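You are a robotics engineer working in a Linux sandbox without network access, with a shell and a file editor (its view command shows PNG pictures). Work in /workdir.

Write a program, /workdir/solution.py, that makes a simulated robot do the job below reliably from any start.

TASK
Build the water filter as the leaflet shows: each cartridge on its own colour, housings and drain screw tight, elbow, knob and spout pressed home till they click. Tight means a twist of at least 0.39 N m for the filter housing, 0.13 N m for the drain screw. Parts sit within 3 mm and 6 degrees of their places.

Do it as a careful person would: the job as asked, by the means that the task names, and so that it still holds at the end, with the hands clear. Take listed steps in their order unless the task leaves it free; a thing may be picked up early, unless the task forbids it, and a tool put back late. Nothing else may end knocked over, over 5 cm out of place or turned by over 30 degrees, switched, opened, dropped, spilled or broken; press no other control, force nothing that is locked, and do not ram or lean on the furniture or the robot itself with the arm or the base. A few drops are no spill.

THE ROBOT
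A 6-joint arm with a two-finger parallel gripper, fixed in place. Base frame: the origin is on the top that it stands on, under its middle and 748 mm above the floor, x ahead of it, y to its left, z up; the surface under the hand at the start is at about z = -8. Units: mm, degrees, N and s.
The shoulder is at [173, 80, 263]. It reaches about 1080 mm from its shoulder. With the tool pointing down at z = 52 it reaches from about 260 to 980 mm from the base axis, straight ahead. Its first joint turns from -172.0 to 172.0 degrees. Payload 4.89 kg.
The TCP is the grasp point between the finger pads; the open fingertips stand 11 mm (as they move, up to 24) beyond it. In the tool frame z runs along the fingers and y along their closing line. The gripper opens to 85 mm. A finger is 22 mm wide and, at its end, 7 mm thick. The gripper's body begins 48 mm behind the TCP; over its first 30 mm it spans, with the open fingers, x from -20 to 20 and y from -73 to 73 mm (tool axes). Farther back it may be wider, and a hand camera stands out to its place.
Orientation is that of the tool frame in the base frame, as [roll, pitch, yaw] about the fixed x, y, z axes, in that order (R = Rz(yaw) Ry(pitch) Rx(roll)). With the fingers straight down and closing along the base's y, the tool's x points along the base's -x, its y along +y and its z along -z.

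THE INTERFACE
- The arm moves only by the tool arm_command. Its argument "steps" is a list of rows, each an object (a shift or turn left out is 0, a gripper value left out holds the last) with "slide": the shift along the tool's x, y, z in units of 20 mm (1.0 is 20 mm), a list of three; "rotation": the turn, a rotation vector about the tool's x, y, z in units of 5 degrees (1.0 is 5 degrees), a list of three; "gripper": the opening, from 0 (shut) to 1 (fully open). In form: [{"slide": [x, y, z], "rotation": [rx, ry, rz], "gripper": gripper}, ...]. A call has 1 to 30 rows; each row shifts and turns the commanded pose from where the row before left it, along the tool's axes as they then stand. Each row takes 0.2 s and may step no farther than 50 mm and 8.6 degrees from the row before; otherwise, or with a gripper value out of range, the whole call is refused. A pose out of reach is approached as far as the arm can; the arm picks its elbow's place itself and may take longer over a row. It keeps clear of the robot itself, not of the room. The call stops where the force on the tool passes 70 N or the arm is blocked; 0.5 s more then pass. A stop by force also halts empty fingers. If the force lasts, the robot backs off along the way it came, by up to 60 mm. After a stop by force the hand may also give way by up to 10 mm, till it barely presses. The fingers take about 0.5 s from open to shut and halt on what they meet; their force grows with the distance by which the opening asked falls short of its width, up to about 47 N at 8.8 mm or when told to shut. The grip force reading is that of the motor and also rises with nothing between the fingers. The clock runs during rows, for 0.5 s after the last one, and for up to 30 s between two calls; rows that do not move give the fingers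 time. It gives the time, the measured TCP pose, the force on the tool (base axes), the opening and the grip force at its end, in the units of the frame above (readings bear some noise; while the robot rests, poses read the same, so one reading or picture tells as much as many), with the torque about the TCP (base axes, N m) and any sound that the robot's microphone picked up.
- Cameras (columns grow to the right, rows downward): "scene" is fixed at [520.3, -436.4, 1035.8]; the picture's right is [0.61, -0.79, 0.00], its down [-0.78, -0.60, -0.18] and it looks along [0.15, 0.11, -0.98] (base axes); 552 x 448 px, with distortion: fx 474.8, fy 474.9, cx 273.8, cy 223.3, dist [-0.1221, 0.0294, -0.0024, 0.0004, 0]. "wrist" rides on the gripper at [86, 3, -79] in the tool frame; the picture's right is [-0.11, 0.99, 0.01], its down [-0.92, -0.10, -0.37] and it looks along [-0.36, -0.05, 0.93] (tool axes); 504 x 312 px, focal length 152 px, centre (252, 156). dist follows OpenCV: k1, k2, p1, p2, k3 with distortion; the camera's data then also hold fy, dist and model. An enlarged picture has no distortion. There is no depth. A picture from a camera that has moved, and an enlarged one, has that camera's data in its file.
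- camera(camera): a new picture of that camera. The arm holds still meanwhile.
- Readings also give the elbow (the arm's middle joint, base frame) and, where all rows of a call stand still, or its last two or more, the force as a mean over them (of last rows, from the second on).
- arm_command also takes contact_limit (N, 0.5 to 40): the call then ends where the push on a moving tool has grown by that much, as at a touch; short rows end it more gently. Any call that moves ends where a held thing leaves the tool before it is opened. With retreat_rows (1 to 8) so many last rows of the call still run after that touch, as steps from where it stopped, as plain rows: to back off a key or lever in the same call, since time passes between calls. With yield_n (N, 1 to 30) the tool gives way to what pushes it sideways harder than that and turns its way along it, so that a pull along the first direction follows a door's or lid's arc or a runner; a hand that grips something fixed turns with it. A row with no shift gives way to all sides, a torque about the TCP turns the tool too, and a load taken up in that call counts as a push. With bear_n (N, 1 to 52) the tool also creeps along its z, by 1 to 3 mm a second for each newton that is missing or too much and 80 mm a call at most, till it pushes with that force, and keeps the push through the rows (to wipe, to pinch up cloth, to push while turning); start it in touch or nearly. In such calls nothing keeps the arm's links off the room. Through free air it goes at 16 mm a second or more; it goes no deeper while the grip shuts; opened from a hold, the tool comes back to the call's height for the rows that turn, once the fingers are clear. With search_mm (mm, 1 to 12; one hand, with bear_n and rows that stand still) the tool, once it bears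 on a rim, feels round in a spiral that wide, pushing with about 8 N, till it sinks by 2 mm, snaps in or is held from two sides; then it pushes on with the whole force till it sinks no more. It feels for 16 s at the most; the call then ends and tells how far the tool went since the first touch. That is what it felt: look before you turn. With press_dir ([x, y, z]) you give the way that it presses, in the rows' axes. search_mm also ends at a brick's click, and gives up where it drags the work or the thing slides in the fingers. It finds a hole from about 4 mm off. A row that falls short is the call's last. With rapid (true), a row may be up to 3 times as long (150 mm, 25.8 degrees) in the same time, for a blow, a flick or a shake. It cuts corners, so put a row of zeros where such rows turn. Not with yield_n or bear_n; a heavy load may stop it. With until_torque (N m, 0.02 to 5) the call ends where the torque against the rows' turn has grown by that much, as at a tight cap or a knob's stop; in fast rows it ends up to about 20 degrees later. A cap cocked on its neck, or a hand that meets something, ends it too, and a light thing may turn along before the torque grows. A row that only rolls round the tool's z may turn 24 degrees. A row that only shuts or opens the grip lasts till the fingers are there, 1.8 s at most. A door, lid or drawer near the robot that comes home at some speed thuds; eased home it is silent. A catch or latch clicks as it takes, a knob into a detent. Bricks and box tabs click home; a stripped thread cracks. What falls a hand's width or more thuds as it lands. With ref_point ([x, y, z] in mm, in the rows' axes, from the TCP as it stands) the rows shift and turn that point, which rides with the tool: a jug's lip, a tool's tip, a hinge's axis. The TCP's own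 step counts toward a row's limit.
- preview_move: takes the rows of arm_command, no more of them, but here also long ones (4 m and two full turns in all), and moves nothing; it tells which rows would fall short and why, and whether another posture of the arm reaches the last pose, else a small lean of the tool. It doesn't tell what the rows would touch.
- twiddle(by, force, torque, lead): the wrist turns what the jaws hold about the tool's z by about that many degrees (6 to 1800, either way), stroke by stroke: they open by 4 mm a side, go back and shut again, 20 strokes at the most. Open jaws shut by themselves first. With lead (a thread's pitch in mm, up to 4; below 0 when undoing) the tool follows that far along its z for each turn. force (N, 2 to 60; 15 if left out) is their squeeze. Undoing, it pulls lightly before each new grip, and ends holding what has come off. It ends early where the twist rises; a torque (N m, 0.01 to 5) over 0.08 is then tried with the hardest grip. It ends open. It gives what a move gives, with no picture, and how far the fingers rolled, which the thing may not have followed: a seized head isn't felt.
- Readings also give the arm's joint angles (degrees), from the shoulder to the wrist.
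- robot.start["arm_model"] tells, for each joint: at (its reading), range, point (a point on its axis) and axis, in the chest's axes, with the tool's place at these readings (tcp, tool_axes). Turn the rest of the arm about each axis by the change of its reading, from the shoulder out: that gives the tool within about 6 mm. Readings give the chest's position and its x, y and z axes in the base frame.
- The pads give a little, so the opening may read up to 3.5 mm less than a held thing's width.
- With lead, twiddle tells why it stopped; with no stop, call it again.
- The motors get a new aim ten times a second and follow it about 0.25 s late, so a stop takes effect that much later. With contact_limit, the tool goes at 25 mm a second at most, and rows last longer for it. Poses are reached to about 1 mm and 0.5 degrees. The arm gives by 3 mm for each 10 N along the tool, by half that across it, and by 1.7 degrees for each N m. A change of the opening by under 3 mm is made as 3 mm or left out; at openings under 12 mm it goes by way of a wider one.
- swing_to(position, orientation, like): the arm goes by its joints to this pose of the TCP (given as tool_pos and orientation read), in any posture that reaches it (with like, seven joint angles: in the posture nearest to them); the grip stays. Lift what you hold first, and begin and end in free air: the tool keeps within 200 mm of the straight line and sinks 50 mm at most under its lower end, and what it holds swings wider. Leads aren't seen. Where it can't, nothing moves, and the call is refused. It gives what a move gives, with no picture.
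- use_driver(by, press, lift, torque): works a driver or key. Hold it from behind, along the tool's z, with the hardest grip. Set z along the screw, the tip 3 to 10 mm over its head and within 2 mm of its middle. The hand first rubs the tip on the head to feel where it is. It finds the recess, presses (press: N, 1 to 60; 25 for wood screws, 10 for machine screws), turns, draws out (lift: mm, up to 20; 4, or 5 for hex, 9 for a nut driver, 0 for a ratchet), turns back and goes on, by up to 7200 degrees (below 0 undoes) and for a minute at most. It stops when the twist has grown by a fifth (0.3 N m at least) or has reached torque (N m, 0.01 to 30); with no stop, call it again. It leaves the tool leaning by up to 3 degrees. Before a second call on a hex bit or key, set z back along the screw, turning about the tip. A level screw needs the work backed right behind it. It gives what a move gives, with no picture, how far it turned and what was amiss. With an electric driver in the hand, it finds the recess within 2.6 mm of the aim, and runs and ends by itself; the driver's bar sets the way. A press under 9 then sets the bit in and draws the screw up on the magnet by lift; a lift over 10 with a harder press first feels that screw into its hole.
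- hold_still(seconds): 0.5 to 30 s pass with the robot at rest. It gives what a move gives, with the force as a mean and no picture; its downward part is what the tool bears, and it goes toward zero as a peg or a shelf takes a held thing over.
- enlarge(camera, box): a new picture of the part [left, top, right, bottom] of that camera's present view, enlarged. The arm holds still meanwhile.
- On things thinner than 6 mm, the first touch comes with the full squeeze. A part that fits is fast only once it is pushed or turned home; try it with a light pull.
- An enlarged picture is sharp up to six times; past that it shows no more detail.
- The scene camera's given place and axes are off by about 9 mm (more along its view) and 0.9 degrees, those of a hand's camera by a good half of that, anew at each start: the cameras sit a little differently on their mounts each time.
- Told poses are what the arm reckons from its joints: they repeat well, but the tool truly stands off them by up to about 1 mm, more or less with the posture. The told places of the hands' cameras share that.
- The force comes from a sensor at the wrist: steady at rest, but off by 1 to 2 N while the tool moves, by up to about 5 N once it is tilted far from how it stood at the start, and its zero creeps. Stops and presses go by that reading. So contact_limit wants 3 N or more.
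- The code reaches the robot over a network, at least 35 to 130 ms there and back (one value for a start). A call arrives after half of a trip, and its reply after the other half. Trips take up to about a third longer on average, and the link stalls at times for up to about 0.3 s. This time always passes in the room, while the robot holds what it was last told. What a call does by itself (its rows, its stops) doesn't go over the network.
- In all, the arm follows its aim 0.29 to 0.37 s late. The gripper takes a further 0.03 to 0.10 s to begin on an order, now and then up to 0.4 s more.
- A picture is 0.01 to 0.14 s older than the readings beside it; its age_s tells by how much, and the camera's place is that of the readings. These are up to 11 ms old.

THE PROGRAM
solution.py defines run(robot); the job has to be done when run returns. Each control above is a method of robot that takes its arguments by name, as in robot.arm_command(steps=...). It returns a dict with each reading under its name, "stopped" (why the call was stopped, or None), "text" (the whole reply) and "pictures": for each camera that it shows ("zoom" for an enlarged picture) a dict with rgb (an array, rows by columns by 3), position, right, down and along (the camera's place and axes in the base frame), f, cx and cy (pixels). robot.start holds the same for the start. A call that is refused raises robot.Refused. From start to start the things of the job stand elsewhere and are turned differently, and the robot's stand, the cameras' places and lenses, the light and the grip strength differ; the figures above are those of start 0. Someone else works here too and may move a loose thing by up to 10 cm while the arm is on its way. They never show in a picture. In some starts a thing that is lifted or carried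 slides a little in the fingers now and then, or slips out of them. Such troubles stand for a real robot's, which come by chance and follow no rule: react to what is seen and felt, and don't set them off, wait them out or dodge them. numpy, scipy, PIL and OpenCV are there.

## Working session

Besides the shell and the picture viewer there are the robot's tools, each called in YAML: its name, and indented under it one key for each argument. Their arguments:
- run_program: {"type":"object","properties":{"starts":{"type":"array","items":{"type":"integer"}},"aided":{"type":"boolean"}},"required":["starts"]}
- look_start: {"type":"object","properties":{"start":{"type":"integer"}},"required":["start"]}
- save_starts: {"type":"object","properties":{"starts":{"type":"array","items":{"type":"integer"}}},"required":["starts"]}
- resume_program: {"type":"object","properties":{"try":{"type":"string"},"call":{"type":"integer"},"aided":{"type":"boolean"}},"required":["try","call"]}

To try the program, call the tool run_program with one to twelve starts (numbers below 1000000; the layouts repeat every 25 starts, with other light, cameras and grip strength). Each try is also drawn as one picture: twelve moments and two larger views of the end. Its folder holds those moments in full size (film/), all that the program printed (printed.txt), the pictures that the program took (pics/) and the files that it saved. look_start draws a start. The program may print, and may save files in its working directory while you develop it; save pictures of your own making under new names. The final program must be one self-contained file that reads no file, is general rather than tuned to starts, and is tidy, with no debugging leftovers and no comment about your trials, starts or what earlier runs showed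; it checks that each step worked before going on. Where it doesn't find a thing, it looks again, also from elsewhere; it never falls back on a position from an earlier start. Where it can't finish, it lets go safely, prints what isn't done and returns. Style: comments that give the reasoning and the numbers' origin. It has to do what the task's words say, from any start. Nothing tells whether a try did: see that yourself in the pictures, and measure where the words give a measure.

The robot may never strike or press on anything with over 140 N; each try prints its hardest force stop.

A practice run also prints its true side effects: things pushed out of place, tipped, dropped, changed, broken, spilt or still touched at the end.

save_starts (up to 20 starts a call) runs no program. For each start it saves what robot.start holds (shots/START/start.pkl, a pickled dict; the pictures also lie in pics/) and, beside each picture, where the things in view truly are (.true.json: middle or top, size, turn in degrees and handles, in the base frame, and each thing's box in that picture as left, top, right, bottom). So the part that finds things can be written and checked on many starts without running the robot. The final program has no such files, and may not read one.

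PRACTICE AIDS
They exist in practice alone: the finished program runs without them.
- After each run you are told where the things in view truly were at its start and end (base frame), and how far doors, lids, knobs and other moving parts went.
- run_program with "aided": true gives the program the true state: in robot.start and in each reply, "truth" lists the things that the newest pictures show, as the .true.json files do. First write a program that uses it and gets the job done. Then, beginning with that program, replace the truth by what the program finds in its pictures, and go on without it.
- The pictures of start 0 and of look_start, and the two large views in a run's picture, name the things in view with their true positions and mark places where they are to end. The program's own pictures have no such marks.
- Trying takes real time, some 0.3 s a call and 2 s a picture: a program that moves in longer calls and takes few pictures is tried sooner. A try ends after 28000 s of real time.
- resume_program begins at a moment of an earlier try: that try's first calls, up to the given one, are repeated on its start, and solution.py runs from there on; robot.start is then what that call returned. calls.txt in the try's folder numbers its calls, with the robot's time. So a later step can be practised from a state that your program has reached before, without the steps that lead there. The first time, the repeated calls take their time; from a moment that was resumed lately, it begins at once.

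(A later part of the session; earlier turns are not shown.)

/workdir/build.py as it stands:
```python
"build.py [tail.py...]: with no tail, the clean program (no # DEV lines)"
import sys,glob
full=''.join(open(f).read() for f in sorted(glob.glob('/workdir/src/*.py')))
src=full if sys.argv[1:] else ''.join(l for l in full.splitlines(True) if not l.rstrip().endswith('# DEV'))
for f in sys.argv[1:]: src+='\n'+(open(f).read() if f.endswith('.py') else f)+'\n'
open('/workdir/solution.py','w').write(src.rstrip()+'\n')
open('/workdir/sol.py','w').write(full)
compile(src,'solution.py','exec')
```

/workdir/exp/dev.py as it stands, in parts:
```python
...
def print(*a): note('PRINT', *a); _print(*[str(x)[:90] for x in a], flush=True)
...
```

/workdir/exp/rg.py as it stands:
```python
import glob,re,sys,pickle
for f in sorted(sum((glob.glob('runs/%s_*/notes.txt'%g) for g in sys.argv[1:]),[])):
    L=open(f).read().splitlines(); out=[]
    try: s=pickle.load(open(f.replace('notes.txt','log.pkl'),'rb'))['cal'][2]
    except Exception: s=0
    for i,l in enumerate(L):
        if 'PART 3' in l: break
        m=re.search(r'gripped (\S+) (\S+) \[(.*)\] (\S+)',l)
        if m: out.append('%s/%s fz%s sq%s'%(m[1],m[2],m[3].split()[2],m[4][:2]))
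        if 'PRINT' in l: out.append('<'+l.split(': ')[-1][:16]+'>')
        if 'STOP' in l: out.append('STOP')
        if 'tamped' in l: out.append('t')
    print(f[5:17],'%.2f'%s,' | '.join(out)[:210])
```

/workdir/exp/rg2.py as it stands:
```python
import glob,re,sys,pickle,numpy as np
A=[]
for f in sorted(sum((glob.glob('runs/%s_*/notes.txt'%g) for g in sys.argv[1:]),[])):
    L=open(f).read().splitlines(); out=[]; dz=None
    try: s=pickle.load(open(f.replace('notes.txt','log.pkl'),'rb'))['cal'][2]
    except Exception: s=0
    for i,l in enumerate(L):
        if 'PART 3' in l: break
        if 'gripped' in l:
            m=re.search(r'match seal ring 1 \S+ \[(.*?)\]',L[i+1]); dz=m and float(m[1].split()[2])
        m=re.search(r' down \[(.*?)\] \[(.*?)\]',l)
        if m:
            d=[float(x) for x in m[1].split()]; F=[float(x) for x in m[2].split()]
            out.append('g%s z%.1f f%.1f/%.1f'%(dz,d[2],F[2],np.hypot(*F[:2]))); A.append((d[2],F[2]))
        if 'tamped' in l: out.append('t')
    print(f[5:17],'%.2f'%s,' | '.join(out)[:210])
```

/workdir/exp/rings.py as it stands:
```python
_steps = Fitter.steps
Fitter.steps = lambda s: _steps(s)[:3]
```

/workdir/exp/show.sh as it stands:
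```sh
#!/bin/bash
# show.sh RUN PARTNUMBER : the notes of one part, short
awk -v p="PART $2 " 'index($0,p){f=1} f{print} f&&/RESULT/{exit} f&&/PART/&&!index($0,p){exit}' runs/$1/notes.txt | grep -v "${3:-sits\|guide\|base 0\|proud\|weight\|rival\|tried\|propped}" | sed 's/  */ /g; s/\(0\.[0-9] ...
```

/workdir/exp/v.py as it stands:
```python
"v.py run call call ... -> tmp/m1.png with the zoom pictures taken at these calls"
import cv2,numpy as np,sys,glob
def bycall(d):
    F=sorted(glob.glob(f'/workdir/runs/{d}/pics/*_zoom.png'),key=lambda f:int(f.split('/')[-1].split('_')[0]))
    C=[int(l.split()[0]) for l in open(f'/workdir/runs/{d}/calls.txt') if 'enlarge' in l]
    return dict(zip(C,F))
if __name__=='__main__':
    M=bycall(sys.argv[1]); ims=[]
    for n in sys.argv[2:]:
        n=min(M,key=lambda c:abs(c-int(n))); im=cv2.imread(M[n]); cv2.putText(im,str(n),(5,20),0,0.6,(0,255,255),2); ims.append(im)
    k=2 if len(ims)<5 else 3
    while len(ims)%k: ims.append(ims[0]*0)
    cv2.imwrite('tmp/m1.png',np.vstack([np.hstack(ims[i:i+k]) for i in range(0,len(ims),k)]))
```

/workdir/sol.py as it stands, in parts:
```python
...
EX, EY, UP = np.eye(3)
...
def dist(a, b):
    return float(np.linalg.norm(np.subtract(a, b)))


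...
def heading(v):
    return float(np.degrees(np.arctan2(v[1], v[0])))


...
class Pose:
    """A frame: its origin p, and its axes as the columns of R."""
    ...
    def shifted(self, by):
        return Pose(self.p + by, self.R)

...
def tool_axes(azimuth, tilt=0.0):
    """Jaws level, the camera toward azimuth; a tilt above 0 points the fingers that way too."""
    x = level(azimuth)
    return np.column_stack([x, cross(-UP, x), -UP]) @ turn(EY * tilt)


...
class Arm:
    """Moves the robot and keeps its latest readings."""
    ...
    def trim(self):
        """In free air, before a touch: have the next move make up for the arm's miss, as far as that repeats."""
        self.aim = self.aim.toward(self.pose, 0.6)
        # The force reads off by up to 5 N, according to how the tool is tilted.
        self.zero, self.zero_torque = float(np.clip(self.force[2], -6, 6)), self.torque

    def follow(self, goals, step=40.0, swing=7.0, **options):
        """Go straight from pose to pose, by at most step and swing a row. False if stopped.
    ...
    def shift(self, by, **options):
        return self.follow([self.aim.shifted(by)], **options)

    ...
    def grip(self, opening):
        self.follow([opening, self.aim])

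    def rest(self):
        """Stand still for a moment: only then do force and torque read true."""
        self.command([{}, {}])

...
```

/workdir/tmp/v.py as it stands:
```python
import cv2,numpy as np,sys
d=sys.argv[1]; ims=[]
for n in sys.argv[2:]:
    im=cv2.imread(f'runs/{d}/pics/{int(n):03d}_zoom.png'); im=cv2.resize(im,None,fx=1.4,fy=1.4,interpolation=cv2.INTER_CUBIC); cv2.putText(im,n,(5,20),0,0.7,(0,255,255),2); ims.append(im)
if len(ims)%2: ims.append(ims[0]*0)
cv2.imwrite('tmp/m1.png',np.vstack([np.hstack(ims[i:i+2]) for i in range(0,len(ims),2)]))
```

run_program:
  starts: [255,223,267,219,220,212,275,260,280,230]
  aided: true

```text
start 255: the program ran to its end; ended at 161 s after 149 calls; force stops 0; side effects: none; picture: runs/052_start255/film.png
truly, at the start (base frame, mm): filter base middle [661.0, -167.0, 21.0], turned -38.0 degrees; seal ring middle [524.0, -261.0, 13.0], turned 133.0 degrees; core tube middle [825.0, -447.0, 53.0], turned 62.0 degrees; sediment cartridge middle [473.0, -319.0, 42.0], turned -72.0 degrees; seal ring middle [604.0, -314.0, 13.0], turned -30.0 degrees; core tube middle [869.0, -394.0, 53.0], turned -6.0 degrees; carbon cartridge middle [439.0, -90.0, 42.0], turned 26.0 degrees; seal ring middle [678.0, -363.0, 13.0], turned 123.0 degrees; core tube middle [912.0, -342.0, 53.0], turned 39.0 degrees; resin cartridge middle [651.0, -22.0, 42.0], turned -99.0 degrees; filter housing middle [495.0, -13.0, 25.0], turned -128.0 degrees; filter housing middle [430.0, 122.0, 25.0], turned 105.0 degrees; filter housing middle [348.0, -251.0, 25.0], turned -132.0 degrees; inlet elbow middle [843.0, -228.0, 5.0], turned 99.0 degrees; drain screw middle [796.0, -131.0, 10.0], turned -18.0 degrees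; flow knob middle [983.0, -367.0, 12.0], turned -151.0 degrees
truly, at the end (base frame, mm): filter base middle [661.0, -167.0, 21.0], turned -38.0 degrees; seal ring middle [611.0, -97.0, 29.0], turned 176.0 degrees; core tube middle [825.0, -447.0, 53.0], turned 62.0 degrees; sediment cartridge middle [473.0, -319.0, 42.0], turned -72.0 degrees; seal ring middle [742.0, -198.0, 29.0], turned -32.0 degrees; core tube middle [869.0, -394.0, 53.0], turned -6.0 degrees; carbon cartridge middle [439.0, -90.0, 42.0], turned 26.0 degrees; seal ring middle [676.0, -148.0, 29.0], turned 120.0 degrees; core tube middle [912.0, -342.0, 53.0], turned 39.0 degrees; resin cartridge middle [651.0, -22.0, 42.0], turned -99.0 degrees; filter housing middle [495.0, -13.0, 25.0], turned -128.0 degrees; filter housing middle [430.0, 122.0, 25.0], turned 105.0 degrees; filter housing middle [348.0, -251.0, 25.0], turned -132.0 degrees; inlet elbow middle [843.0, -228.0, 5.0], turned 99.0 degrees; drain screw middle [796.0, -131.0, 10.0], turned -18.0 degrees; flow knob middle [983.0, -367.0, 12.0], turned -151.0 degrees
Not fitted: core tube, core tube, core tube, spout, orange cartridge, black cartridge, whi

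start 223: the program ran to its end; ended at 323 s after 336 calls; force stops 0; side effects: none; picture: runs/052_start223/film.png
truly, at the start (base frame, mm): filter base middle [700.0, -149.0, 21.0], turned -35.0 degrees; seal ring middle [550.0, -195.0, 11.0], turned 108.0 degrees; core tube middle [806.0, -440.0, 56.0], turned 53.0 degrees; sediment cartridge middle [460.0, -380.0, 44.0], turned 66.0 degrees; seal ring middle [603.0, -266.0, 11.0], turned 131.0 degrees; core tube middle [853.0, -384.0, 56.0], turned 65.0 degrees; carbon cartridge middle [519.0, -89.0, 44.0], turned -14.0 degrees; seal ring middle [661.0, -329.0, 11.0], turned -57.0 degrees; core tube middle [900.0, -327.0, 56.0], turned 50.0 degrees; resin cartridge middle [565.0, 192.0, 44.0], turned 148.0 degrees; filter housing middle [577.0, 9.0, 25.0], turned -151.0 degrees; filter housing middle [417.0, -10.0, 25.0], turned 137.0 degrees; filter housing middle [376.0, -136.0, 25.0], turned -131.0 degrees; inlet elbow middle [978.0, -381.0, 4.0], turned -116.0 degrees; drain screw middle [862.0, -473.0, 9.0], turned -98.0 degrees; flow knob middle [935.0, -359.0, 11.0], turned -108.0 degrees
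truly, at the end (base frame, mm): filter base middle [700.0, -149.0, 21.0], turned -35.0 degrees; seal ring middle [643.0, -76.0, 30.0], turned 122.0 degrees; core tube middle [806.0, -440.0, 56.0], turned 53.0 degrees; sediment cartridge middle [460.0, -380.0, 44.0], turned 66.0 degrees; seal ring middle [789.0, -177.0, 30.0], turned 145.0 degrees; core tube middle [853.0, -384.0, 56.0], turned 65.0 degrees; carbon cartridge middle [519.0, -89.0, 44.0], turned -14.0 degrees; seal ring middle [715.0, -127.0, 30.0], turned 124.0 degrees; core tube middle [900.0, -327.0, 56.0], turned 50.0 degrees; resin cartridge middle [565.0, 192.0, 44.0], turned 148.0 degrees; filter housing middle [577.0, 9.0, 25.0], turned -151.0 degrees; filter housing middle [417.0, -10.0, 25.0], turned 137.0 degrees; filter housing middle [359.0, -116.0, 26.0], turned 133.0 degrees; flow knob middle [935.0, -359.0, 11.0], turned -108.0 degrees; filter spout middle [944.0, -242.0, 76.0], turned 95.0 degrees
seal ring: it is nowhere to be seen
Not fitted: core tube, core tube, core tube, spout, orange cartridge, black cartridge, whi

start 267: the program ran to its end; ended at 174 s after 157 calls; force stops 0; side effects: none; picture: runs/052_start267/film.png
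truly, at the start (base frame, mm): filter base middle [597.0, -259.0, 16.0], turned 134.0 degrees; seal ring middle [468.0, -312.0, 9.0], turned -49.0 degrees; core tube middle [626.0, -621.0, 47.0], turned 146.0 degrees; sediment cartridge middle [535.0, -45.0, 37.0], turned 117.0 degrees; seal ring middle [490.0, -397.0, 9.0], turned 115.0 degrees; core tube middle [680.0, -586.0, 47.0], turned 54.0 degrees; carbon cartridge middle [611.0, -85.0, 37.0], turned -8.0 degrees; seal ring middle [524.0, -480.0, 9.0], turned -68.0 degrees; core tube middle [735.0, -551.0, 47.0], turned -13.0 degrees; resin cartridge middle [418.0, -77.0, 37.0], turned 48.0 degrees; filter housing middle [386.0, -191.0, 51.0], turned 122.0 degrees; filter housing middle [264.0, -342.0, 20.0], turned 87.0 degrees; filter housing middle [466.0, 67.0, 20.0], turned -67.0 degrees; inlet elbow middle [797.0, -269.0, 1.0], turned 88.0 degrees; drain screw middle [761.0, -637.0, 6.0], turned -76.0 degrees; flow knob middle [789.0, -597.0, 8.0], turned 122.0 degrees
truly, at the end (base frame, mm): filter base middle [597.0, -259.0, 16.0], turned 134.0 degrees; seal ring middle [525.0, -220.0, 24.0], turned -18.0 degrees; core tube middle [626.0, -621.0, 47.0], turned 146.0 degrees; sediment cartridge middle [535.0, -45.0, 37.0], turned 117.0 degrees; seal ring middle [634.0, -333.0, 24.0], turned 142.0 degrees; core tube middle [680.0, -586.0, 47.0], turned 54.0 degrees; carbon cartridge middle [611.0, -85.0, 37.0], turned -8.0 degrees; seal ring middle [579.0, -276.0, 24.0], turned -45.0 degrees; core tube middle [735.0, -551.0, 47.0], turned -13.0 degrees; resin cartridge middle [418.0, -77.0, 37.0], turned 48.0 degrees; filter housing middle [386.0, -191.0, 51.0], turned 122.0 degrees; filter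 housing middle [264.0, -342.0, 20.0], turned 87.0 degrees; filter housing middle [466.0, 67.0, 20.0], turned -67.0 degrees; inlet elbow middle [797.0, -269.0, 1.0], turned 88.0 degrees; drain screw middle [761.0, -637.0, 6.0], turned -76.0 degrees; flow knob middle [789.0, -597.0, 8.0], turned 122.0 degrees
Not fitted: core tube, core tube, core tube, spout, orange cartridge, black cartridge, whi

start 219: the program ran to its end; ended at 153 s after 140 calls; force stops 0; side effects: none; picture: runs/052_start219/film.png
truly, at the start (base frame, mm): filter base middle [616.0, -218.0, 15.0], turned -38.0 degrees; seal ring middle [453.0, -276.0, 7.0], turned -61.0 degrees; core tube middle [777.0, -516.0, 46.0], turned -121.0 degrees; sediment cartridge middle [659.0, -49.0, 35.0], turned 175.0 degrees; seal ring middle [519.0, -338.0, 7.0], turned 129.0 degrees; core tube middle [804.0, -455.0, 46.0], turned 24.0 degrees; carbon cartridge middle [751.0, -173.0, 35.0], turned -32.0 degrees; seal ring middle [595.0, -398.0, 7.0], turned 131.0 degrees; core tube middle [830.0, -393.0, 46.0], turned 105.0 degrees; resin cartridge middle [426.0, -352.0, 35.0], turned -158.0 degrees; filter housing middle [360.0, -149.0, 19.0], turned 147.0 degrees; filter housing middle [215.0, -155.0, 19.0], turned -136.0 degrees; filter housing middle [479.0, -59.0, 19.0], turned 3.0 degrees; inlet elbow middle [856.0, -514.0, -1.0], turned -155.0 degrees; drain screw middle [677.0, -532.0, 4.0], turned 115.0 degrees; flow knob middle [992.0, -376.0, 6.0], turned -12.0 degrees
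truly, at the end (base frame, mm): filter base middle [616.0, -218.0, 15.0], turned -38.0 degrees; seal ring middle [567.0, -149.0, 23.0], turned -45.0 degrees; core tube middle [777.0, -516.0, 46.0], turned -121.0 degrees; sediment cartridge middle [659.0, -49.0, 35.0], turned 175.0 degrees; seal ring middle [695.0, -247.0, 23.0], turned 145.0 degrees; core tube middle [804.0, -455.0, 46.0], turned 24.0 degrees; carbon cartridge middle [751.0, -173.0, 35.0], turned -32.0 degrees; seal ring middle [631.0, -199.0, 23.0], turned 148.0 degrees; core tube middle [830.0, -393.0, 46.0], turned 105.0 degrees; resin cartridge middle [426.0, -352.0, 35.0], turned -158.0 degrees; filter housing middle [360.0, -149.0, 19.0], turned 147.0 degrees; filter housing middle [215.0, -155.0, 19.0], turned -136.0 degrees; filter housing middle [479.0, -59.0, 19.0], turned 3.0 degrees; inlet elbow middle [856.0, -514.0, -1.0], turned -155.0 degrees; drain screw middle [677.0, -532.0, 4.0], turned 115.0 degrees; flow knob middle [992.0, -376.0, 6.0], turned -12.0 degrees
Not fitted: core tube, core tube, core tube, spout, orange cartridge, black cartridge, whi

start 220: the program ran to its end; ended at 220 s after 191 calls; force stops 0; side effects: none; picture: runs/052_start220/film.png
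truly, at the start (base frame, mm): filter base middle [689.0, -111.0, 21.0], turned -46.0 degrees; seal ring middle [467.0, -180.0, 14.0], turned 142.0 degrees; core tube middle [797.0, -455.0, 53.0], turned -177.0 degrees; sediment cartridge middle [605.0, -458.0, 41.0], turned 173.0 degrees; seal ring middle [549.0, -222.0, 14.0], turned 161.0 degrees; core tube middle [851.0, -416.0, 53.0], turned -98.0 degrees; carbon cartridge middle [517.0, -350.0, 41.0], turned -77.0 degrees; seal ring middle [618.0, -262.0, 14.0], turned -21.0 degrees; core tube middle [904.0, -376.0, 53.0], turned 25.0 degrees; resin cartridge middle [379.0, -303.0, 41.0], turned -115.0 degrees; filter housing middle [525.0, 184.0, 25.0], turned 53.0 degrees; filter housing middle [415.0, -13.0, 25.0], turned -130.0 degrees; filter housing middle [315.0, -118.0, 25.0], turned -59.0 degrees; inlet elbow middle [893.0, -163.0, 5.0], turned -160.0 degrees; drain screw middle [760.0, -314.0, 10.0], turned 57.0 degrees; flow knob middle [991.0, -379.0, 12.0], turned -151.0 degrees
truly, at the end (base frame, mm): filter base middle [691.0, -112.0, 21.0], turned -45.0 degrees; seal ring middle [651.0, -37.0, 29.0], turned 158.0 degrees; core tube middle [797.0, -455.0, 53.0], turned -177.0 degrees; sediment cartridge middle [605.0, -458.0, 41.0], turned 173.0 degrees; seal ring middle [709.0, -94.0, 29.0], turned 177.0 degrees; core tube middle [851.0, -416.0, 53.0], turned -98.0 degrees; carbon cartridge middle [517.0, -350.0, 41.0], turned -77.0 degrees; seal ring middle [766.0, -151.0, 29.0], turned 18.0 degrees; core tube middle [904.0, -376.0, 53.0], turned 25.0 degrees; resin cartridge middle [379.0, -303.0, 41.0], turned -115.0 degrees; filter housing middle [525.0, 184.0, 25.0], turned 53.0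 degrees; filter housing middle [415.0, -13.0, 25.0], turned -130.0 degrees; filter housing middle [315.0, -118.0, 25.0], turned -59.0 degrees; inlet elbow middle [893.0, -163.0, 5.0], turned -160.0 degrees; drain screw middle [760.0, -314.0, 10.0], turned 57.0 degrees; flow knob middle [991.0, -379.0, 12.0], turned -151.0 degrees
Not fitted: core tube, core tube, core tube, spout, orange cartridge, black cartridge, whi

start 212: the program ran to its end; ended at 169 s after 148 calls; force stops 0; side effects: none; picture: runs/052_start212/film.png
truly, at the start (base frame, mm): filter base middle [664.0, -227.0, 13.0], turned -41.0 degrees; seal ring middle [510.0, -240.0, 6.0], turned -19.0 degrees; core tube middle [814.0, -448.0, 45.0], turned 19.0 degrees; sediment cartridge middle [357.0, -86.0, 34.0], turned -122.0 degrees; seal ring middle [586.0, -301.0, 6.0], turned 155.0 degrees; core tube middle [862.0, -404.0, 45.0], turned -94.0 degrees; carbon cartridge middle [495.0, -147.0, 34.0], turned -46.0 degrees; seal ring middle [648.0, -359.0, 6.0], turned -42.0 degrees; core tube middle [910.0, -359.0, 45.0], turned 135.0 degrees; resin cartridge middle [622.0, -42.0, 34.0], turned -43.0 degrees; filter housing middle [330.0, -339.0, 17.0], turned 88.0 degrees; filter housing middle [420.0, -48.0, 18.0], turned 135.0 degrees; filter housing middle [531.0, 91.0, 18.0], turned -154.0 degrees; inlet elbow middle [739.0, -120.0, -1.0], turned -89.0 degrees; drain screw middle [562.0, -405.0, 3.0], turned 92.0 degrees; flow knob middle [788.0, -159.0, 5.0], turned 153.0 degrees
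truly, at the end (base frame, mm): filter base middle [664.0, -227.0, 13.0], turned -41.0 degrees; seal ring middle [680.0, -209.0, 21.0], turned -4.0 degrees; core tube middle [814.0, -448.0, 45.0], turned 19.0 degrees; sediment cartridge middle [357.0, -86.0, 34.0], turned -122.0 degrees; seal ring middle [620.0, -158.0, 21.0], turned 170.0 degrees; core tube middle [862.0, -404.0, 45.0], turned -94.0 degrees; carbon cartridge middle [495.0, -147.0, 34.0], turned -46.0 degrees; seal ring middle [740.0, -260.0, 21.0], turned -27.0 degrees; core tube middle [910.0, -359.0, 45.0], turned 135.0 degrees; resin cartridge middle [622.0, -42.0, 34.0], turned -43.0 degrees; filter housing middle [330.0, -339.0, 17.0], turned 88.0 degrees; filter housing middle [420.0, -48.0, 18.0], turned 135.0 degrees; filter housing middle [531.0, 91.0, 18.0], turned -154.0 degrees; inlet elbow middle [739.0, -120.0, -1.0], turned -89.0 degrees; drain screw middle [562.0, -405.0, 3.0], turned 92.0 degrees; flow knob middle [788.0, -159.0, 5.0], turned 153.0 degrees
Not fitted: core tube, core tube, core tube, spout, orange cartridge, black cartridge, whi

start 275: the program ran to its end; ended at 235 s after 208 calls; force stops 0; side effects: none; picture: runs/052_start275/film.png
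truly, at the start (base frame, mm): filter base middle [732.0, -354.0, 17.0], turned -43.0 degrees; seal ring middle [530.0, -347.0, 7.0], turned 141.0 degrees; core tube middle [856.0, -679.0, 52.0], turned -34.0 degrees; sediment cartridge middle [529.0, -32.0, 40.0], turned -97.0 degrees; seal ring middle [577.0, -432.0, 7.0], turned 115.0 degrees; core tube middle [900.0, -621.0, 52.0], turned 95.0 degrees; carbon cartridge middle [466.0, -232.0, 40.0], turned 50.0 degrees; seal ring middle [634.0, -506.0, 7.0], turned 124.0 degrees; core tube middle [945.0, -563.0, 52.0], turned -8.0 degrees; resin cartridge middle [671.0, -160.0, 40.0], turned -80.0 degrees; filter housing middle [594.0, -202.0, 22.0], turned -141.0 degrees; filter housing middle [360.0, -251.0, 21.0], turned -91.0 degrees; filter housing middle [807.0, -218.0, 22.0], turned 110.0 degrees; inlet elbow middle [672.0, -593.0, 2.0], turned 66.0 degrees; drain screw middle [491.0, -467.0, 5.0], turned -41.0 degrees; flow knob middle [593.0, -673.0, 7.0], turned 101.0 degrees
truly, at the end (base frame, mm): filter base middle [732.0, -354.0, 17.0], turned -43.0 degrees; seal ring middle [751.0, -333.0, 26.0], turned 172.0 degrees; core tube middle [856.0, -679.0, 52.0], turned -34.0 degrees; sediment cartridge middle [529.0, -32.0, 40.0], turned -97.0 degrees; seal ring middle [815.0, -395.0, 26.0], turned 172.0 degrees; core tube middle [900.0, -621.0, 52.0], turned 95.0 degrees; carbon cartridge middle [466.0, -232.0, 40.0], turned 50.0 degrees; seal ring middle [685.0, -273.0, 26.0], turned 153.0 degrees; core tube middle [945.0, -563.0, 52.0], turned -8.0 degrees; resin cartridge middle [671.0, -160.0, 40.0], turned -80.0 degrees; filter housing middle [594.0, -202.0, 22.0], turned -141.0 degrees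; filter housing middle [360.0, -251.0, 21.0], turned -91.0 degrees; filter housing middle [807.0, -218.0, 22.0], turned 110.0 degrees; inlet elbow middle [672.0, -593.0, 2.0], turned 66.0 degrees; drain screw middle [491.0, -467.0, 5.0], turned -41.0 degrees; flow knob middle [593.0, -673.0, 7.0], turned 101.0 degrees
Not fitted: core tube, core tube, core tube, spout, orange cartridge, black cartridge, whi

start 260: the program ran to its end; ended at 294 s after 513 calls; force stops 0; side effects: none; picture: runs/052_start260/film.png
truly, at the start (base frame, mm): filter base middle [666.0, -172.0, 20.0], turned -24.0 degrees; seal ring middle [408.0, -155.0, 14.0], turned 176.0 degrees; core tube middle [815.0, -377.0, 52.0], turned -175.0 degrees; sediment cartridge middle [556.0, -12.0, 41.0], turned -63.0 degrees; seal ring middle [487.0, -210.0, 14.0], turned -48.0 degrees; core tube middle [867.0, -338.0, 52.0], turned -166.0 degrees; carbon cartridge middle [471.0, -10.0, 41.0], turned 62.0 degrees; seal ring middle [570.0, -263.0, 14.0], turned 124.0 degrees; core tube middle [918.0, -298.0, 52.0], turned -179.0 degrees; resin cartridge middle [301.0, -272.0, 41.0], turned -158.0 degrees; filter housing middle [328.0, -27.0, 25.0], turned -115.0 degrees; filter housing middle [402.0, 134.0, 25.0], turned 136.0 degrees; filter housing middle [560.0, 181.0, 24.0], turned 137.0 degrees; inlet elbow middle [800.0, -518.0, 5.0], turned 139.0 degrees; drain screw middle [944.0, -345.0, 10.0], turned 141.0 degrees; flow knob middle [877.0, -442.0, 12.0], turned -164.0 degrees
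truly, at the end (base frame, mm): filter base middle [666.0, -172.0, 20.0], turned -24.0 degrees; seal ring middle [604.0, -117.0, 28.0], turned 173.0 degrees; core tube middle [815.0, -377.0, 52.0], turned -175.0 degrees; sediment cartridge middle [556.0, -12.0, 41.0], turned -63.0 degrees; seal ring middle [676.0, -150.0, 28.0], turned -31.0 degrees; core tube middle [867.0, -338.0, 52.0], turned -166.0 degrees; carbon cartridge middle [471.0, -10.0, 41.0], turned 62.0 degrees; seal ring middle [749.0, -182.0, 28.0], turned 122.0 degrees; core tube middle [918.0, -298.0, 52.0], turned -179.0 degrees; resin cartridge middle [301.0, -272.0, 41.0], turned -158.0 degrees; filter housing middle [328.0, -27.0, 25.0], turned -115.0 degrees; filter housing middle [402.0, 134.0, 25.0], turned 136.0 degrees; filter housing middle [560.0, 181.0, 24.0], turned 137.0 degrees; inlet elbow middle [800.0, -518.0, 5.0], turned 139.0 degrees; drain screw middle [944.0, -345.0, 10.0], turned 141.0 degrees; flow knob middle [877.0, -442.0, 12.0], turned -164.0 degrees
seal ring: it has shifted
seal ring: it has shifted
Not fitted: core tube, core tube, core tube, spout, orange cartridge, black cartridge, whi

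start 280: the program ran to its end; ended at 213 s after 186 calls; force stops 0; side effects: none; picture: runs/052_start280/film.png
truly, at the start (base frame, mm): filter base middle [661.0, -167.0, 21.0], turned -38.0 degrees; seal ring middle [524.0, -260.0, 13.0], turned 133.0 degrees; core tube middle [825.0, -446.0, 53.0], turned 62.0 degrees; sediment cartridge middle [473.0, -319.0, 42.0], turned -72.0 degrees; seal ring middle [604.0, -314.0, 13.0], turned -30.0 degrees; core tube middle [869.0, -394.0, 53.0], turned -6.0 degrees; carbon cartridge middle [439.0, -89.0, 42.0], turned 26.0 degrees; seal ring middle [679.0, -363.0, 13.0], turned 123.0 degrees; core tube middle [912.0, -341.0, 53.0], turned 39.0 degrees; resin cartridge middle [651.0, -21.0, 42.0], turned -99.0 degrees; filter housing middle [495.0, -13.0, 25.0], turned -128.0 degrees; filter housing middle [430.0, 122.0, 25.0], turned 105.0 degrees; filter housing middle [348.0, -251.0, 25.0], turned -132.0 degrees; inlet elbow middle [843.0, -224.0, 5.0], turned 92.0 degrees; drain screw middle [796.0, -130.0, 10.0], turned -18.0 degrees; flow knob middle [983.0, -367.0, 12.0], turned -151.0 degrees
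truly, at the end (base frame, mm): filter base middle [661.0, -167.0, 21.0], turned -38.0 degrees; seal ring middle [611.0, -96.0, 29.0], turned -175.0 degrees; core tube middle [825.0, -446.0, 53.0], turned 62.0 degrees; sediment cartridge middle [473.0, -319.0, 42.0], turned -72.0 degrees; seal ring middle [742.0, -198.0, 29.0], turned -28.0 degrees; core tube middle [869.0, -394.0, 53.0], turned -6.0 degrees; carbon cartridge middle [439.0, -89.0, 42.0], turned 26.0 degrees; seal ring middle [676.0, -147.0, 29.0], turned 135.0 degrees; core tube middle [912.0, -341.0, 53.0], turned 39.0 degrees; resin cartridge middle [651.0, -21.0, 42.0], turned -99.0 degrees; filter housing middle [495.0, -13.0, 25.0], turned -128.0 degrees; filter housing middle [430.0, 122.0, 25.0], turned 105.0 degrees; filter housing middle [348.0, -251.0, 25.0], turned -132.0 degrees; inlet elbow middle [843.0, -224.0, 5.0], turned 92.0 degrees; drain screw middle [796.0, -130.0, 10.0], turned -18.0 degrees; flow knob middle [983.0, -367.0, 12.0], turned -151.0 degrees
seal ring: it has shifted
seal ring: it has shifted
Not fitted: core tube, core tube, core tube, spout, orange cartridge, black cartridge, whi

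start 230: the program ran to its end; ended at 200 s after 176 calls; force stops 0; side effects: none; picture: runs/052_start230/film.png
truly, at the start (base frame, mm): filter base middle [661.0, -167.0, 21.0], turned -38.0 degrees; seal ring middle [524.0, -261.0, 13.0], turned 133.0 degrees; core tube middle [825.0, -447.0, 53.0], turned 62.0 degrees; sediment cartridge middle [473.0, -319.0, 42.0], turned -72.0 degrees; seal ring middle [604.0, -314.0, 13.0], turned -30.0 degrees; core tube middle [869.0, -394.0, 53.0], turned -6.0 degrees; carbon cartridge middle [439.0, -90.0, 42.0], turned 26.0 degrees; seal ring middle [678.0, -363.0, 13.0], turned 123.0 degrees; core tube middle [912.0, -342.0, 53.0], turned 39.0 degrees; resin cartridge middle [651.0, -22.0, 42.0], turned -99.0 degrees; filter housing middle [495.0, -13.0, 25.0], turned -128.0 degrees; filter housing middle [430.0, 122.0, 25.0], turned 105.0 degrees; filter housing middle [348.0, -251.0, 25.0], turned -132.0 degrees; inlet elbow middle [844.0, -229.0, 5.0], turned 99.0 degrees; drain screw middle [796.0, -131.0, 10.0], turned -18.0 degrees; flow knob middle [983.0, -367.0, 12.0], turned -151.0 degrees
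truly, at the end (base frame, mm): filter base middle [661.0, -167.0, 21.0], turned -38.0 degrees; seal ring middle [610.0, -96.0, 29.0], turned -178.0 degrees; core tube middle [825.0, -447.0, 53.0], turned 62.0 degrees; sediment cartridge middle [473.0, -319.0, 42.0], turned -72.0 degrees; seal ring middle [742.0, -198.0, 29.0], turned -30.0 degrees; core tube middle [869.0, -394.0, 53.0], turned -6.0 degrees; carbon cartridge middle [439.0, -90.0, 42.0], turned 26.0 degrees; seal ring middle [675.0, -147.0, 29.0], turned 125.0 degrees; core tube middle [912.0, -342.0, 53.0], turned 39.0 degrees; resin cartridge middle [651.0, -22.0, 42.0], turned -99.0 degrees; filter housing middle [495.0, -13.0, 25.0], turned -128.0 degrees; filter housing middle [430.0, 122.0, 25.0], turned 105.0 degrees; filter housing middle [348.0, -251.0, 25.0], turned -132.0 degrees; inlet elbow middle [844.0, -229.0, 5.0], turned 99.0 degrees; drain screw middle [796.0, -131.0, 10.0], turned -18.0 degrees; flow knob middle [983.0, -367.0, 12.0], turned -151.0 degrees
seal ring: it has slipped out of the jaws
Not fitted: core tube, core tube, core tube, spout, orange cartridge, black cartridge, whi
```

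```bash
cd /workdir; python3 exp/rg.py 052; python3 exp/rg2.py 052; for n in 0 1 2; do bash exp/show.sh 052_start223 $n 'guide\|base 0\|weight\|sits' ; done | cut -c1-120 | head -70
```

```text
052_start212 1.04 5.7/5.4 fz1.1 sq77 | 5.9/5.4 fz2.6 sq76 | 5.7/5.4 fz0.2 sq77 | <core tube, core >
052_start219 1.07 5.9/5.6 fz0.1 sq39 | 5.9/5.6 fz0.4 sq40 | 5.9/5.6 fz1. sq40 | <core tube, core >
052_start220 1.07 5.9/5.6 fz4.1 sq45 | 6.3/5.6 fz0.4 sq46 | t | t | 5.9/5.6 fz0.1 sq46 | 5.9/5.6 fz0.5 sq45 | <core tube, core >
052_start223 1.18 5.9/6.1 fz0.1 sq62 | 5.6/6.1 fz0.9 sq61 | <it is nowhere to> | 5.9/6.1 fz2.3 sq62 | 5.9/6.1 fz0.5 sq62 | <core tube, core >
052_start230 1.09 5.5/5.7 fz0.6 sq44 | 6.0/5.7 fz0.1 sq44 | 6.0/5.7 fz2.5 sq45 | STOP | <it has slipped o> | 6.0/5.7 fz-0.6 sq45 | <core tube, core >
052_start255 1.09 5.5/5.7 fz0.6 sq50 | 5.9/5.7 fz0.9 sq50 | 5.9/5.7 fz3.7 sq50 | <core tube, core >
052_start260 1.04 6.0/5.4 fz4.1 sq32 | <it has shifted> | 5.6/5.4 fz0.5 sq31 | <it has shifted> | 6.0/5.4 fz-0.2 sq32 | <core tube, core >
052_start267 1.04 6.0/5.4 fz0.3 sq58 | 6.0/5.4 fz1.1 sq57 | t | 6.0/5.4 fz3.5 sq58 | <core tube, core >
052_start275 1.17 6.1/6.1 fz1.1 sq87 | 6.3/6.1 fz1.1 sq86 | 6.3/6.1 fz1.1 sq87 | 6.1/6.1 fz1.4 sq86 | 6.1/6.1 fz1.1 sq87 | <core tube, core >
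052_start280 1.09 5.6/5.7 fz1.6 sq73 | <it has shifted> | 5.9/5.7 fz1. sq72 | <it has shifted> | 5.9/5.7 fz1.2 sq73 | <core tube, core >
052_start212 1.04 g0.3 z-0.4 f0.8/0.5 | g0.5 z0.0 f1.3/0.4 | g0.3 z-0.5 f1.2/0.2
052_start219 1.07 g0.5 z0.6 f0.7/0.2 | g0.5 z-0.1 f1.0/0.6 | g0.7 z-0.3 f17.6/6.1
052_start220 1.07 g0.7 z-0.7 f1.0/1.2 | g0.1 z-0.9 f1.5/1.3 | t | t | g0.7 z-0.1 f1.0/0.5 | g0.6 z-0.6 f1.0/1.0
052_start223 1.18 g0.1 z-0.1 f1.4/0.4 | g0.2 z-0.3 f0.8/1.1 | g0.2 z-0.9 f1.4/1.0 | g0.2 z-0.5 f1.5/1.3
052_start230 1.09 g0.5 z-0.5 f0.7/0.2 | g0.6 z0.1 f0.6/0.7 | g0.6 z-0.0 f0.2/0.7
052_start255 1.09 g0.2 z-0.6 f0.8/0.4 | g0.3 z-0.6 f1.2/0.1 | g0.6 z-0.2 f1.2/0.0
052_start260 1.04 g0.5 z-1.3 f0.4/0.6 | g-0.1 z-0.8 f0.6/0.6 | g0.1 z-0.6 f0.4/0.9
052_start267 1.04 g0.4 z-0.4 f0.4/0.5 | g0.5 z-0.5 f0.6/0.3 | t | g0.7 z-0.7 f0.8/0.4
052_start275 1.17 g-0.2 z-1.2 f1.1/0.2 | g0.0 z-0.2 f1.0/1.3 | gNone z-0.4 f1.3/0.5 | g-0.1 z-0.1 f1.2/0.4 | g-0.1 z0.0 f2.1/0.4
052_start280 1.09 g0.5 z-0.6 f1.2/0.5 | g0.4 z-0.0 f1.5/0.7 | g0.4 z-0.2 f1.3/0.5
40 #75 PART 0 seal ring 76.0
40 #75 plan az 135 tilt 0 -> az 150 tilt 0 cost 5 12 [ 789.5 -177.7 46.5]
76 #78 match seal ring 1 0.96 [0.2 0.1 0.2] 0.1 TRUE[ 0.1 -0.1 -0. ] tilt 0
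85 #82 gripped 5.9 6.1 [-0.3 -0.7 0.1] 62.1
85 #83 match seal ring 1 0.93 [-0.3 -0.1 0.1] 0.2 TRUE[ 0.4 0. -0.2] tilt 0
91 #87 in hand 0.86 0.86 aside 0.5 [-0.2 0.2 -0.2] [-0.3 0.2 0.1] TRUE[-0.3 0.2 -0.3] tilt 0 TRUE[-0.6 0.1 -0.5] tilt 0
94 #92 over [ 0.1 -0.2 1.8] 0.5
96 #93 down [ 0.2 -0.3 -0.1] [-0.2 -0.4 1.4] 
99 #96 tried 0.90 0.90 [-0.6 -0.2 -6.2] 7.235860667514992 False
99 #96 match seal ring 1 0.90 [-0.7 0.3 0.1] 2.8 TRUE[0.3 0. 0.1] tilt 0
99 #96 proud 0.1
99 #96 PART 1 seal ring 0.0
99 #96 PART 1 seal ring 0.0
99 #96 plan az 135 tilt 0 -> az 165 tilt 0 cost 19 26 [ 715.9 -126.3 46.5]
105 #99 match seal ring 1 0.96 [0. 0.1 0.2] 0.1 TRUE[-0.2 -0.6 -0.1] tilt 0
114 #103 gripped 5.6 6.1 [-0.1 -0.5 0.9] 61.6
114 #104 match seal ring 1 0.94 [ 0.6 -0.3 0.2] 0.5 TRUE[ 0.2 -0.4 -0.3] tilt 1
120 #108 in hand 0.91 0.92 aside 0.4 [ 0.5 -0.1 -0.4] [0.1 0. 0.1] TRUE[-0.1 -0.6 -0. ] tilt 0 TRUE[ 0.4 -0.7 -0.4] tilt
123 #113 over [-0. 0.2 1.6] 1.0
124 #114 down [-0. 0. -0.3] [-1.1 -0.3 0.8] 
128 #117 tried 0.42 0.31 [ 8.9 7.6 -11.6] 40.67 False
128 #117 match seal ring 1 0.42 [ 0.5 -0.3 4.6] 2.2 TRUE[ 72.7 -50. -4.4] tilt 0
132 #124 tried 0.00 0.35 [ 5.5 8.8 -5.1] 40.09 False
132 #124 match seal ring 2 0.00 [0. 0. 0.] 0.0 TRUE[ 73.2 -50.5 0.2] tilt 0
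173 #179 PRINT seal ring: it is nowhere to be seen
196 #180 HEARD thud, thud
196 #181 tried 0.48 0.17 [ 6.2 -9.5 24.9] 40.14 True
196 #181 match seal ring 1 0.48 [ 0.1 -0.4 2.6] 1.5 TRUE[ 73.2 -50.1 -2.4] tilt 0
203 #188 tried 0.36 0.37 [ 3.2 4.9 -7.7] 40.46 False
203 #188 match seal ring 2 0.36 [ 0.2 0.2 -1.5] 3.3 TRUE[ 72.9 -50.3 1.7] tilt 0
242 #242 candidate seal ring 0.90 [ 324.9 -216.9 -1.6] 0.99
253 #248 tried 0.98 0.98 [-0. 0. -0.] 0.42 True
253 #248 match seal ring 2 0.98 [ 0. -0.1 -1. ] 0.4 TRUE[ 0.1 -0. 0.6] tilt 0
253 #289 plan az 60 tilt 0 -> az 165 tilt -0 cost 33 37 [ 716. -127. 46.5]
264 #292 match seal ring 1 0.91 [-0. 0.4 0.4] 0.2 TRUE[ 0.1 -0.4 0.2] tilt 0
275 #297 gripped 5.9 6.1 [-1.6 -0.5 2.3] 62.0
275 #298 match seal ring 1 0.64 [-0.3 0.3 0.2] 0.4 TRUE[0.4 0.3 0. ] tilt 0
282 #302 in hand 0.92 0.91 aside 0.4 [ 0.2 0.2 -0.7] [-0.2 0.3 0. ] TRUE[-0.5 0.1 -0.1] tilt 0 TRUE[-0.4 -0.1 -0.8] tilt
286 #307 over [-0.2 -0.4 1.3] 0.4
287 #308 down [ 0.2 0.4 -0.9] [-1. 0.2 1.4] 
291 #311 tried 0.92 0.75 [-0.1 0.4 1.6] 27.27984565385917 False
291 #311 match seal ring 1 0.92 [-0.4 -0.1 0.7] 2.8 TRUE[-0.3 -0. -0.5] tilt 0
291 #311 proud 0.7
291 #311 PART 2 seal ring -76.0
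291 #311 PART 2 seal ring -76.0
291 #311 plan az 135 tilt 0 -> az 150 tilt 0 cost 20 27 [642.1 -75.8 46.5]
296 #314 match seal ring 1 0.96 [-0.1 -0. 0.2] 0.1 TRUE[ 0.3 -0.3 -0.1] tilt 0
305 #318 gripped 5.9 6.1 [-1.7 0.1 0.5] 62.4
305 #319 match seal ring 1 0.94 [ 0.1 -0.5 0.2] 0.3 TRUE[ 0.2 0.2 -0.3] tilt 0
311 #323 in hand 0.87 0.87 aside 0.5 [ 0.3 0.3 -0.1] [ 0. 0.3 -0. ] TRUE[ 0.2 0.3 -0.7] tilt 0 TRUE[ 0.3 -0.2 -0.8] tilt
314 #328 over [-0.1 -0.5 1.6] 0.6
315 #329 down [-0.1 -0.2 -0.5] [-1.3 0.3 1.5] 
319 #332 tried 0.90 0.79 [ 0.4 -0.3 -0.3] 34.801978535915005 False
319 #332 match seal ring 1 0.90 [ 0.5 -0.6 1.2] 0.2 TRUE[ 0.3 -0.1 -1. ] tilt 0
319 #332 proud 1.2
323 #334 PRINT Not fitted: core tube, core tube, core tube, spout, orange cartridge, black cartridge, white cartridge, h
323 #334 FINAL filter base [ 0. 0. 21.] turn 0 tilt 0
323 #334 FINAL seal ring [-75.2 23. 28.6] turn 157 tilt 0
323 #334 FINAL seal ring [75.5 23.9 28.6] turn -180 tilt 0
323 #334 FINAL seal ring [-0.3 22.6 28.6] turn 159 tilt 0
323 #334 FINAL filter base [ 0. 0. 21.] turn 0 tilt 0
323 #334 FINAL seal ring [-75.2 23. 28.6] turn 157 tilt 0
323 #334 FINAL seal ring [75.5 23.9 28.6] turn -180 tilt 0
323 #334 FINAL seal ring [-0.3 22.6 28.6] turn 159 tilt 0
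323 #334 END cpu 115
```

```bash
cd /workdir && for r in 052_start275 052_start220; do grep "gripped\|down\|match seal ring 2\|PART\|tamped\|HEARD\|proud\|slow" runs/$r/notes.txt | sed 's/  */ /g' | cut -c1-120; done; python3 exp/v.py 052_start223 108 117 121 124 130 135
```

```text
86 #83 PART 0 seal ring 76.0
102 #90 gripped 6.1 6.1 [0.1 0. 1.1] 87.3
112 #101 down [ 0.7 -0.6 -1.2] [-0.1 0.2 1.1] stopped in row 3: the force on the tool 
120 #111 match seal ring 2 0.89 [-3.5 -1.2 12.5] 26.3 TRUE[0.3 0.5 0.6] tilt 26
133 #118 gripped 6.3 6.1 [-0.2 3.6 1.1] 86.4
142 #130 down [-0.2 0.4 -0.2] [-1.2 0.5 1. ] stopped in row 4: the force on the tool 
151 #140 match seal ring 2 0.84 [ 2.2 -0.4 13. ] 24.8 TRUE[-0.4 0. -0.8] tilt 25
164 #147 gripped 6.3 6.1 [-1.6 -2.3 1.1] 87.5
173 #159 down [ 0. -0.2 -0.4] [ 0.5 -0.1 1.3] stopped in row 3: the force on the tool 
176 #162 proud 0.2
176 #162 PART 1 seal ring 0.0
191 #169 gripped 6.1 6.1 [ 0.4 -0.1 1.4] 86.9
201 #180 down [ 0.1 -0. -0.1] [0.4 0. 1.2] stopped in row 3: the force on the tool 
204 #183 proud 0.3
204 #183 PART 2 seal ring -76.0
218 #190 gripped 6.1 6.1 [0.2 0.1 1.1] 87.2
228 #201 down [0.7 0. 0. ] [0.2 0.3 2.1] stopped in row 3: the force on the tool 
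231 #204 proud 0.1
36 #73 PART 0 seal ring 76.0
79 #80 gripped 5.9 5.6 [ 0.2 -0.2 4.1] 45.9
89 #91 down [-0.2 -0.2 -0.7] [-0.8 -0.9 1. ] stopped in row 3: the force on the tool 
97 #101 match seal ring 2 0.87 [ 0.6 0.6 10.7] 18.7 TRUE[-0.1 -0.2 -0.2] tilt 20
111 #108 gripped 6.3 5.6 [-0.4 -0.5 0.4] 46.6
121 #120 down [ 0.2 -0.6 -0.9] [-1.2 -0.5 1.5] stopped in row 3: the force on the tool 
125 #123 proud 10.2
136 #130 tamped [-0.6 -0.1 1.3] [-1.4 -0.1 -2.7]
138 #132 slow way out
142 #134 proud 8.3
152 #141 tamped [ 0.7 -0.6 -0.7] [-1.4 0.2 3.5]
154 #143 slow way out
158 #145 proud 1.1
158 #145 PART 1 seal ring 0.0
174 #152 gripped 5.9 5.6 [-0.2 -1.4 0.1] 46.4
184 #163 down [ 0.3 0.2 -0.1] [-0.3 0.4 1. ] stopped in row 3: the force on the tool 
188 #166 proud 0.7
188 #166 PART 2 seal ring -76.0
203 #173 gripped 5.9 5.6 [ 0.4 -0.7 0.5] 45.9
213 #184 down [ 0. -0. -0.6] [-0.8 -0.6 1. ] stopped in row 4: the force on the tool 
216 #187 proud 0.9
```

View /workdir/tmp/m1.png

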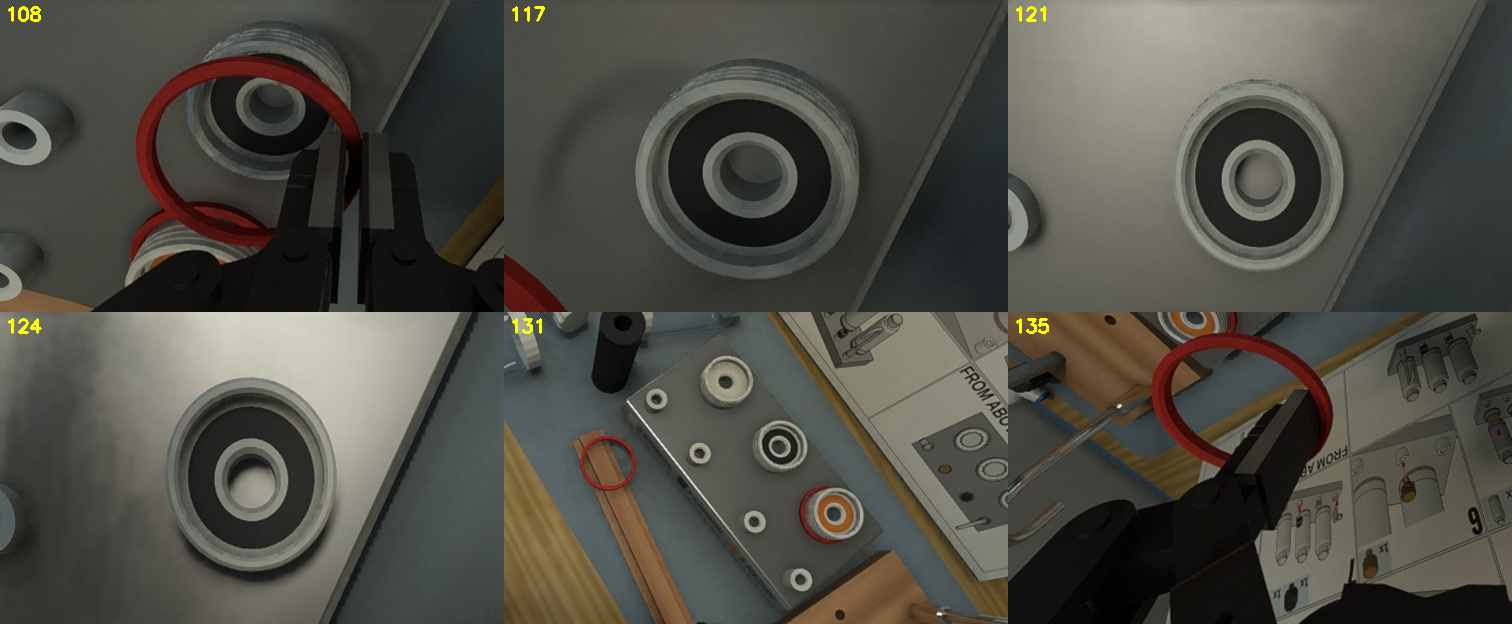

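```bash
cd /workdir && sed -n 84,92p runs/052_start275/calls.txt; cat > exp/r4.py <<'E'
np.set_printoptions(precision=1, suppress=True, linewidth=200)
def run(robot):
    arm = Arm(robot); N = open('notes.txt', 'w'); s = SCALE
    def ring(near):
        T = [t for t in robot.camera(camera='wrist')['truth'] if 'ring' in t['name']]
        t = min(T, key=lambda t: dist(t['centre'][:2], near[:2])); return np.array(t['centre'], float), t['tilt']
    az = heading(arm.pose.x); arm.shift(20 * UP)
    c0, _ = ring(arm.pose.p); side = np.sign((arm.pose.p - c0) @ arm.pose.y)
    arm.follow([Pose(c0 + 32 * UP, arm.aim.R), 6.0]); arm.rest(); f0 = arm.force[2]
    arm.follow([Pose(c0 + 24 * UP, arm.aim.R)], step=2)
    for k in range(14):
        arm.shift(-0.5 * UP)
        if arm.force[2] > f0 + 2.5: break
    z0 = arm.pose.p[2]; print('touch', z0 - (c0[2] - 2.25 * s), file=N)
    arm.shift(12 * UP); c = c0
    for close, up in CASES:
        out = []
        for yaw in YAWS:
            R = tool_axes(az + yaw); p = np.r_[(c + side * 23.6 * s * R[:, 1])[:2], z0 + up]
            arm.follow([Pose(p + 10 * UP, R), 22.0]); arm.trim(); arm.follow([Pose(p, R)], step=4)
            z = arm.pose.p[2] - z0
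            arm.grip(close); w, sq = arm.opening, arm.squeeze
            arm.follow([arm.aim.shifted(3 * UP), arm.aim.shifted((c0 - c) * (1, 1, 0) + 3 * UP), arm.aim.shifted((c0 - c) * (1, 1, 0)), 16.0, arm.aim.shifted((c0 - c) * (1, 1, 0)), arm.aim.shifted((c0 - c) * (1, 1, 0) + 12 * UP)], step=4)
            c, tilt = ring(c0)
            out.append('z%.1f w%.1f q%.0f d%.0f%s' % (z, w, sq, -(c - c0) @ R[:, 1] * side, ' UP%.0f' % (c[2] - c0[2]) if abs(c[2] - c0[2]) > 1.5 else ''))
            if c[2] > c0[2] + 2:
                arm.shift(-16 * UP, step=3, contact_limit=4); arm.shift(16 * UP); c, tilt = ring(c0); out[-1] += ' then %.0f' % (c[2] - c0[2])
            if tilt > 5: print(out, 'fell', file=N); return
        print(close, up, ' | '.join(out), file=N, flush=True)
E
python3 build.py exp/r4.py 'SCALE=1.17; YAWS=range(-10,11,3); CASES=[(4.3,0.3),(4.3,-1.5),(0,0.3),(4.3,1.5),(0,1.5)]'
```

```text
84 90.5 s preview_move
85 93.5 s arm_command
86 93.5 s enlarge
87 95.0 s arm_command
88 99.5 s arm_command
89 100.7 s arm_command
90 102.1 s arm_command
91 102.2 s enlarge
92 103.7 s arm_command
```

resume_program:
  try: "052_start275"
  call: 89
  aided: true

```text
start 275: the program ran to its end; ended at 341 s after 197 calls; force stops 0; side effects: the hand isn't clear of wf seal1; picture: runs/053_start275/film.png
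truly, at the start (base frame, mm): filter base middle [732.0, -354.0, 17.0], turned -43.0 degrees; seal ring middle [530.0, -347.0, 7.0], turned 141.0 degrees; core tube middle [856.0, -679.0, 52.0], turned -34.0 degrees; sediment cartridge middle [529.0, -32.0, 40.0], turned -97.0 degrees; seal ring middle [577.0, -432.0, 7.0], turned 115.0 degrees; core tube middle [900.0, -621.0, 52.0], turned 95.0 degrees; carbon cartridge middle [466.0, -232.0, 40.0], turned 50.0 degrees; seal ring middle [634.0, -506.0, 7.0], turned 124.0 degrees; core tube middle [945.0, -563.0, 52.0], turned -8.0 degrees; resin cartridge middle [671.0, -160.0, 40.0], turned -80.0 degrees; filter housing middle [594.0, -202.0, 22.0], turned -141.0 degrees; filter housing middle [360.0, -251.0, 21.0], turned -91.0 degrees; filter housing middle [807.0, -218.0, 22.0], turned 110.0 degrees; inlet elbow middle [672.0, -593.0, 2.0], turned 66.0 degrees; drain screw middle [491.0, -467.0, 5.0], turned -41.0 degrees; flow knob middle [593.0, -673.0, 7.0], turned 101.0 degrees
truly, at the end (base frame, mm): filter base middle [732.0, -354.0, 17.0], turned -43.0 degrees; seal ring middle [530.0, -347.0, 7.0], turned 141.0 degrees; core tube middle [856.0, -679.0, 52.0], turned -34.0 degrees; sediment cartridge middle [529.0, -32.0, 40.0], turned -97.0 degrees; seal ring middle [577.0, -431.0, 7.0], turned 99.0 degrees; core tube middle [900.0, -621.0, 52.0], turned 95.0 degrees; carbon cartridge middle [466.0, -232.0, 40.0], turned 50.0 degrees; seal ring middle [634.0, -505.0, 7.0], turned 124.0 degrees; core tube middle [945.0, -563.0, 52.0], turned -8.0 degrees; filter housing middle [360.0, -251.0, 21.0], turned -91.0 degrees; filter housing middle [807.0, -218.0, 22.0], turned 110.0 degrees; inlet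 elbow middle [672.0, -593.0, 2.0], turned 66.0 degrees; drain screw middle [491.0, -467.0, 5.0], turned -41.0 degrees; flow knob middle [593.0, -673.0, 7.0], turned 101.0 degrees; filter spout middle [984.0, -475.0, 72.0], turned 98.0 degrees; seal rest middle [579.0, -428.0, -2.0], turned -58.0 degrees
```

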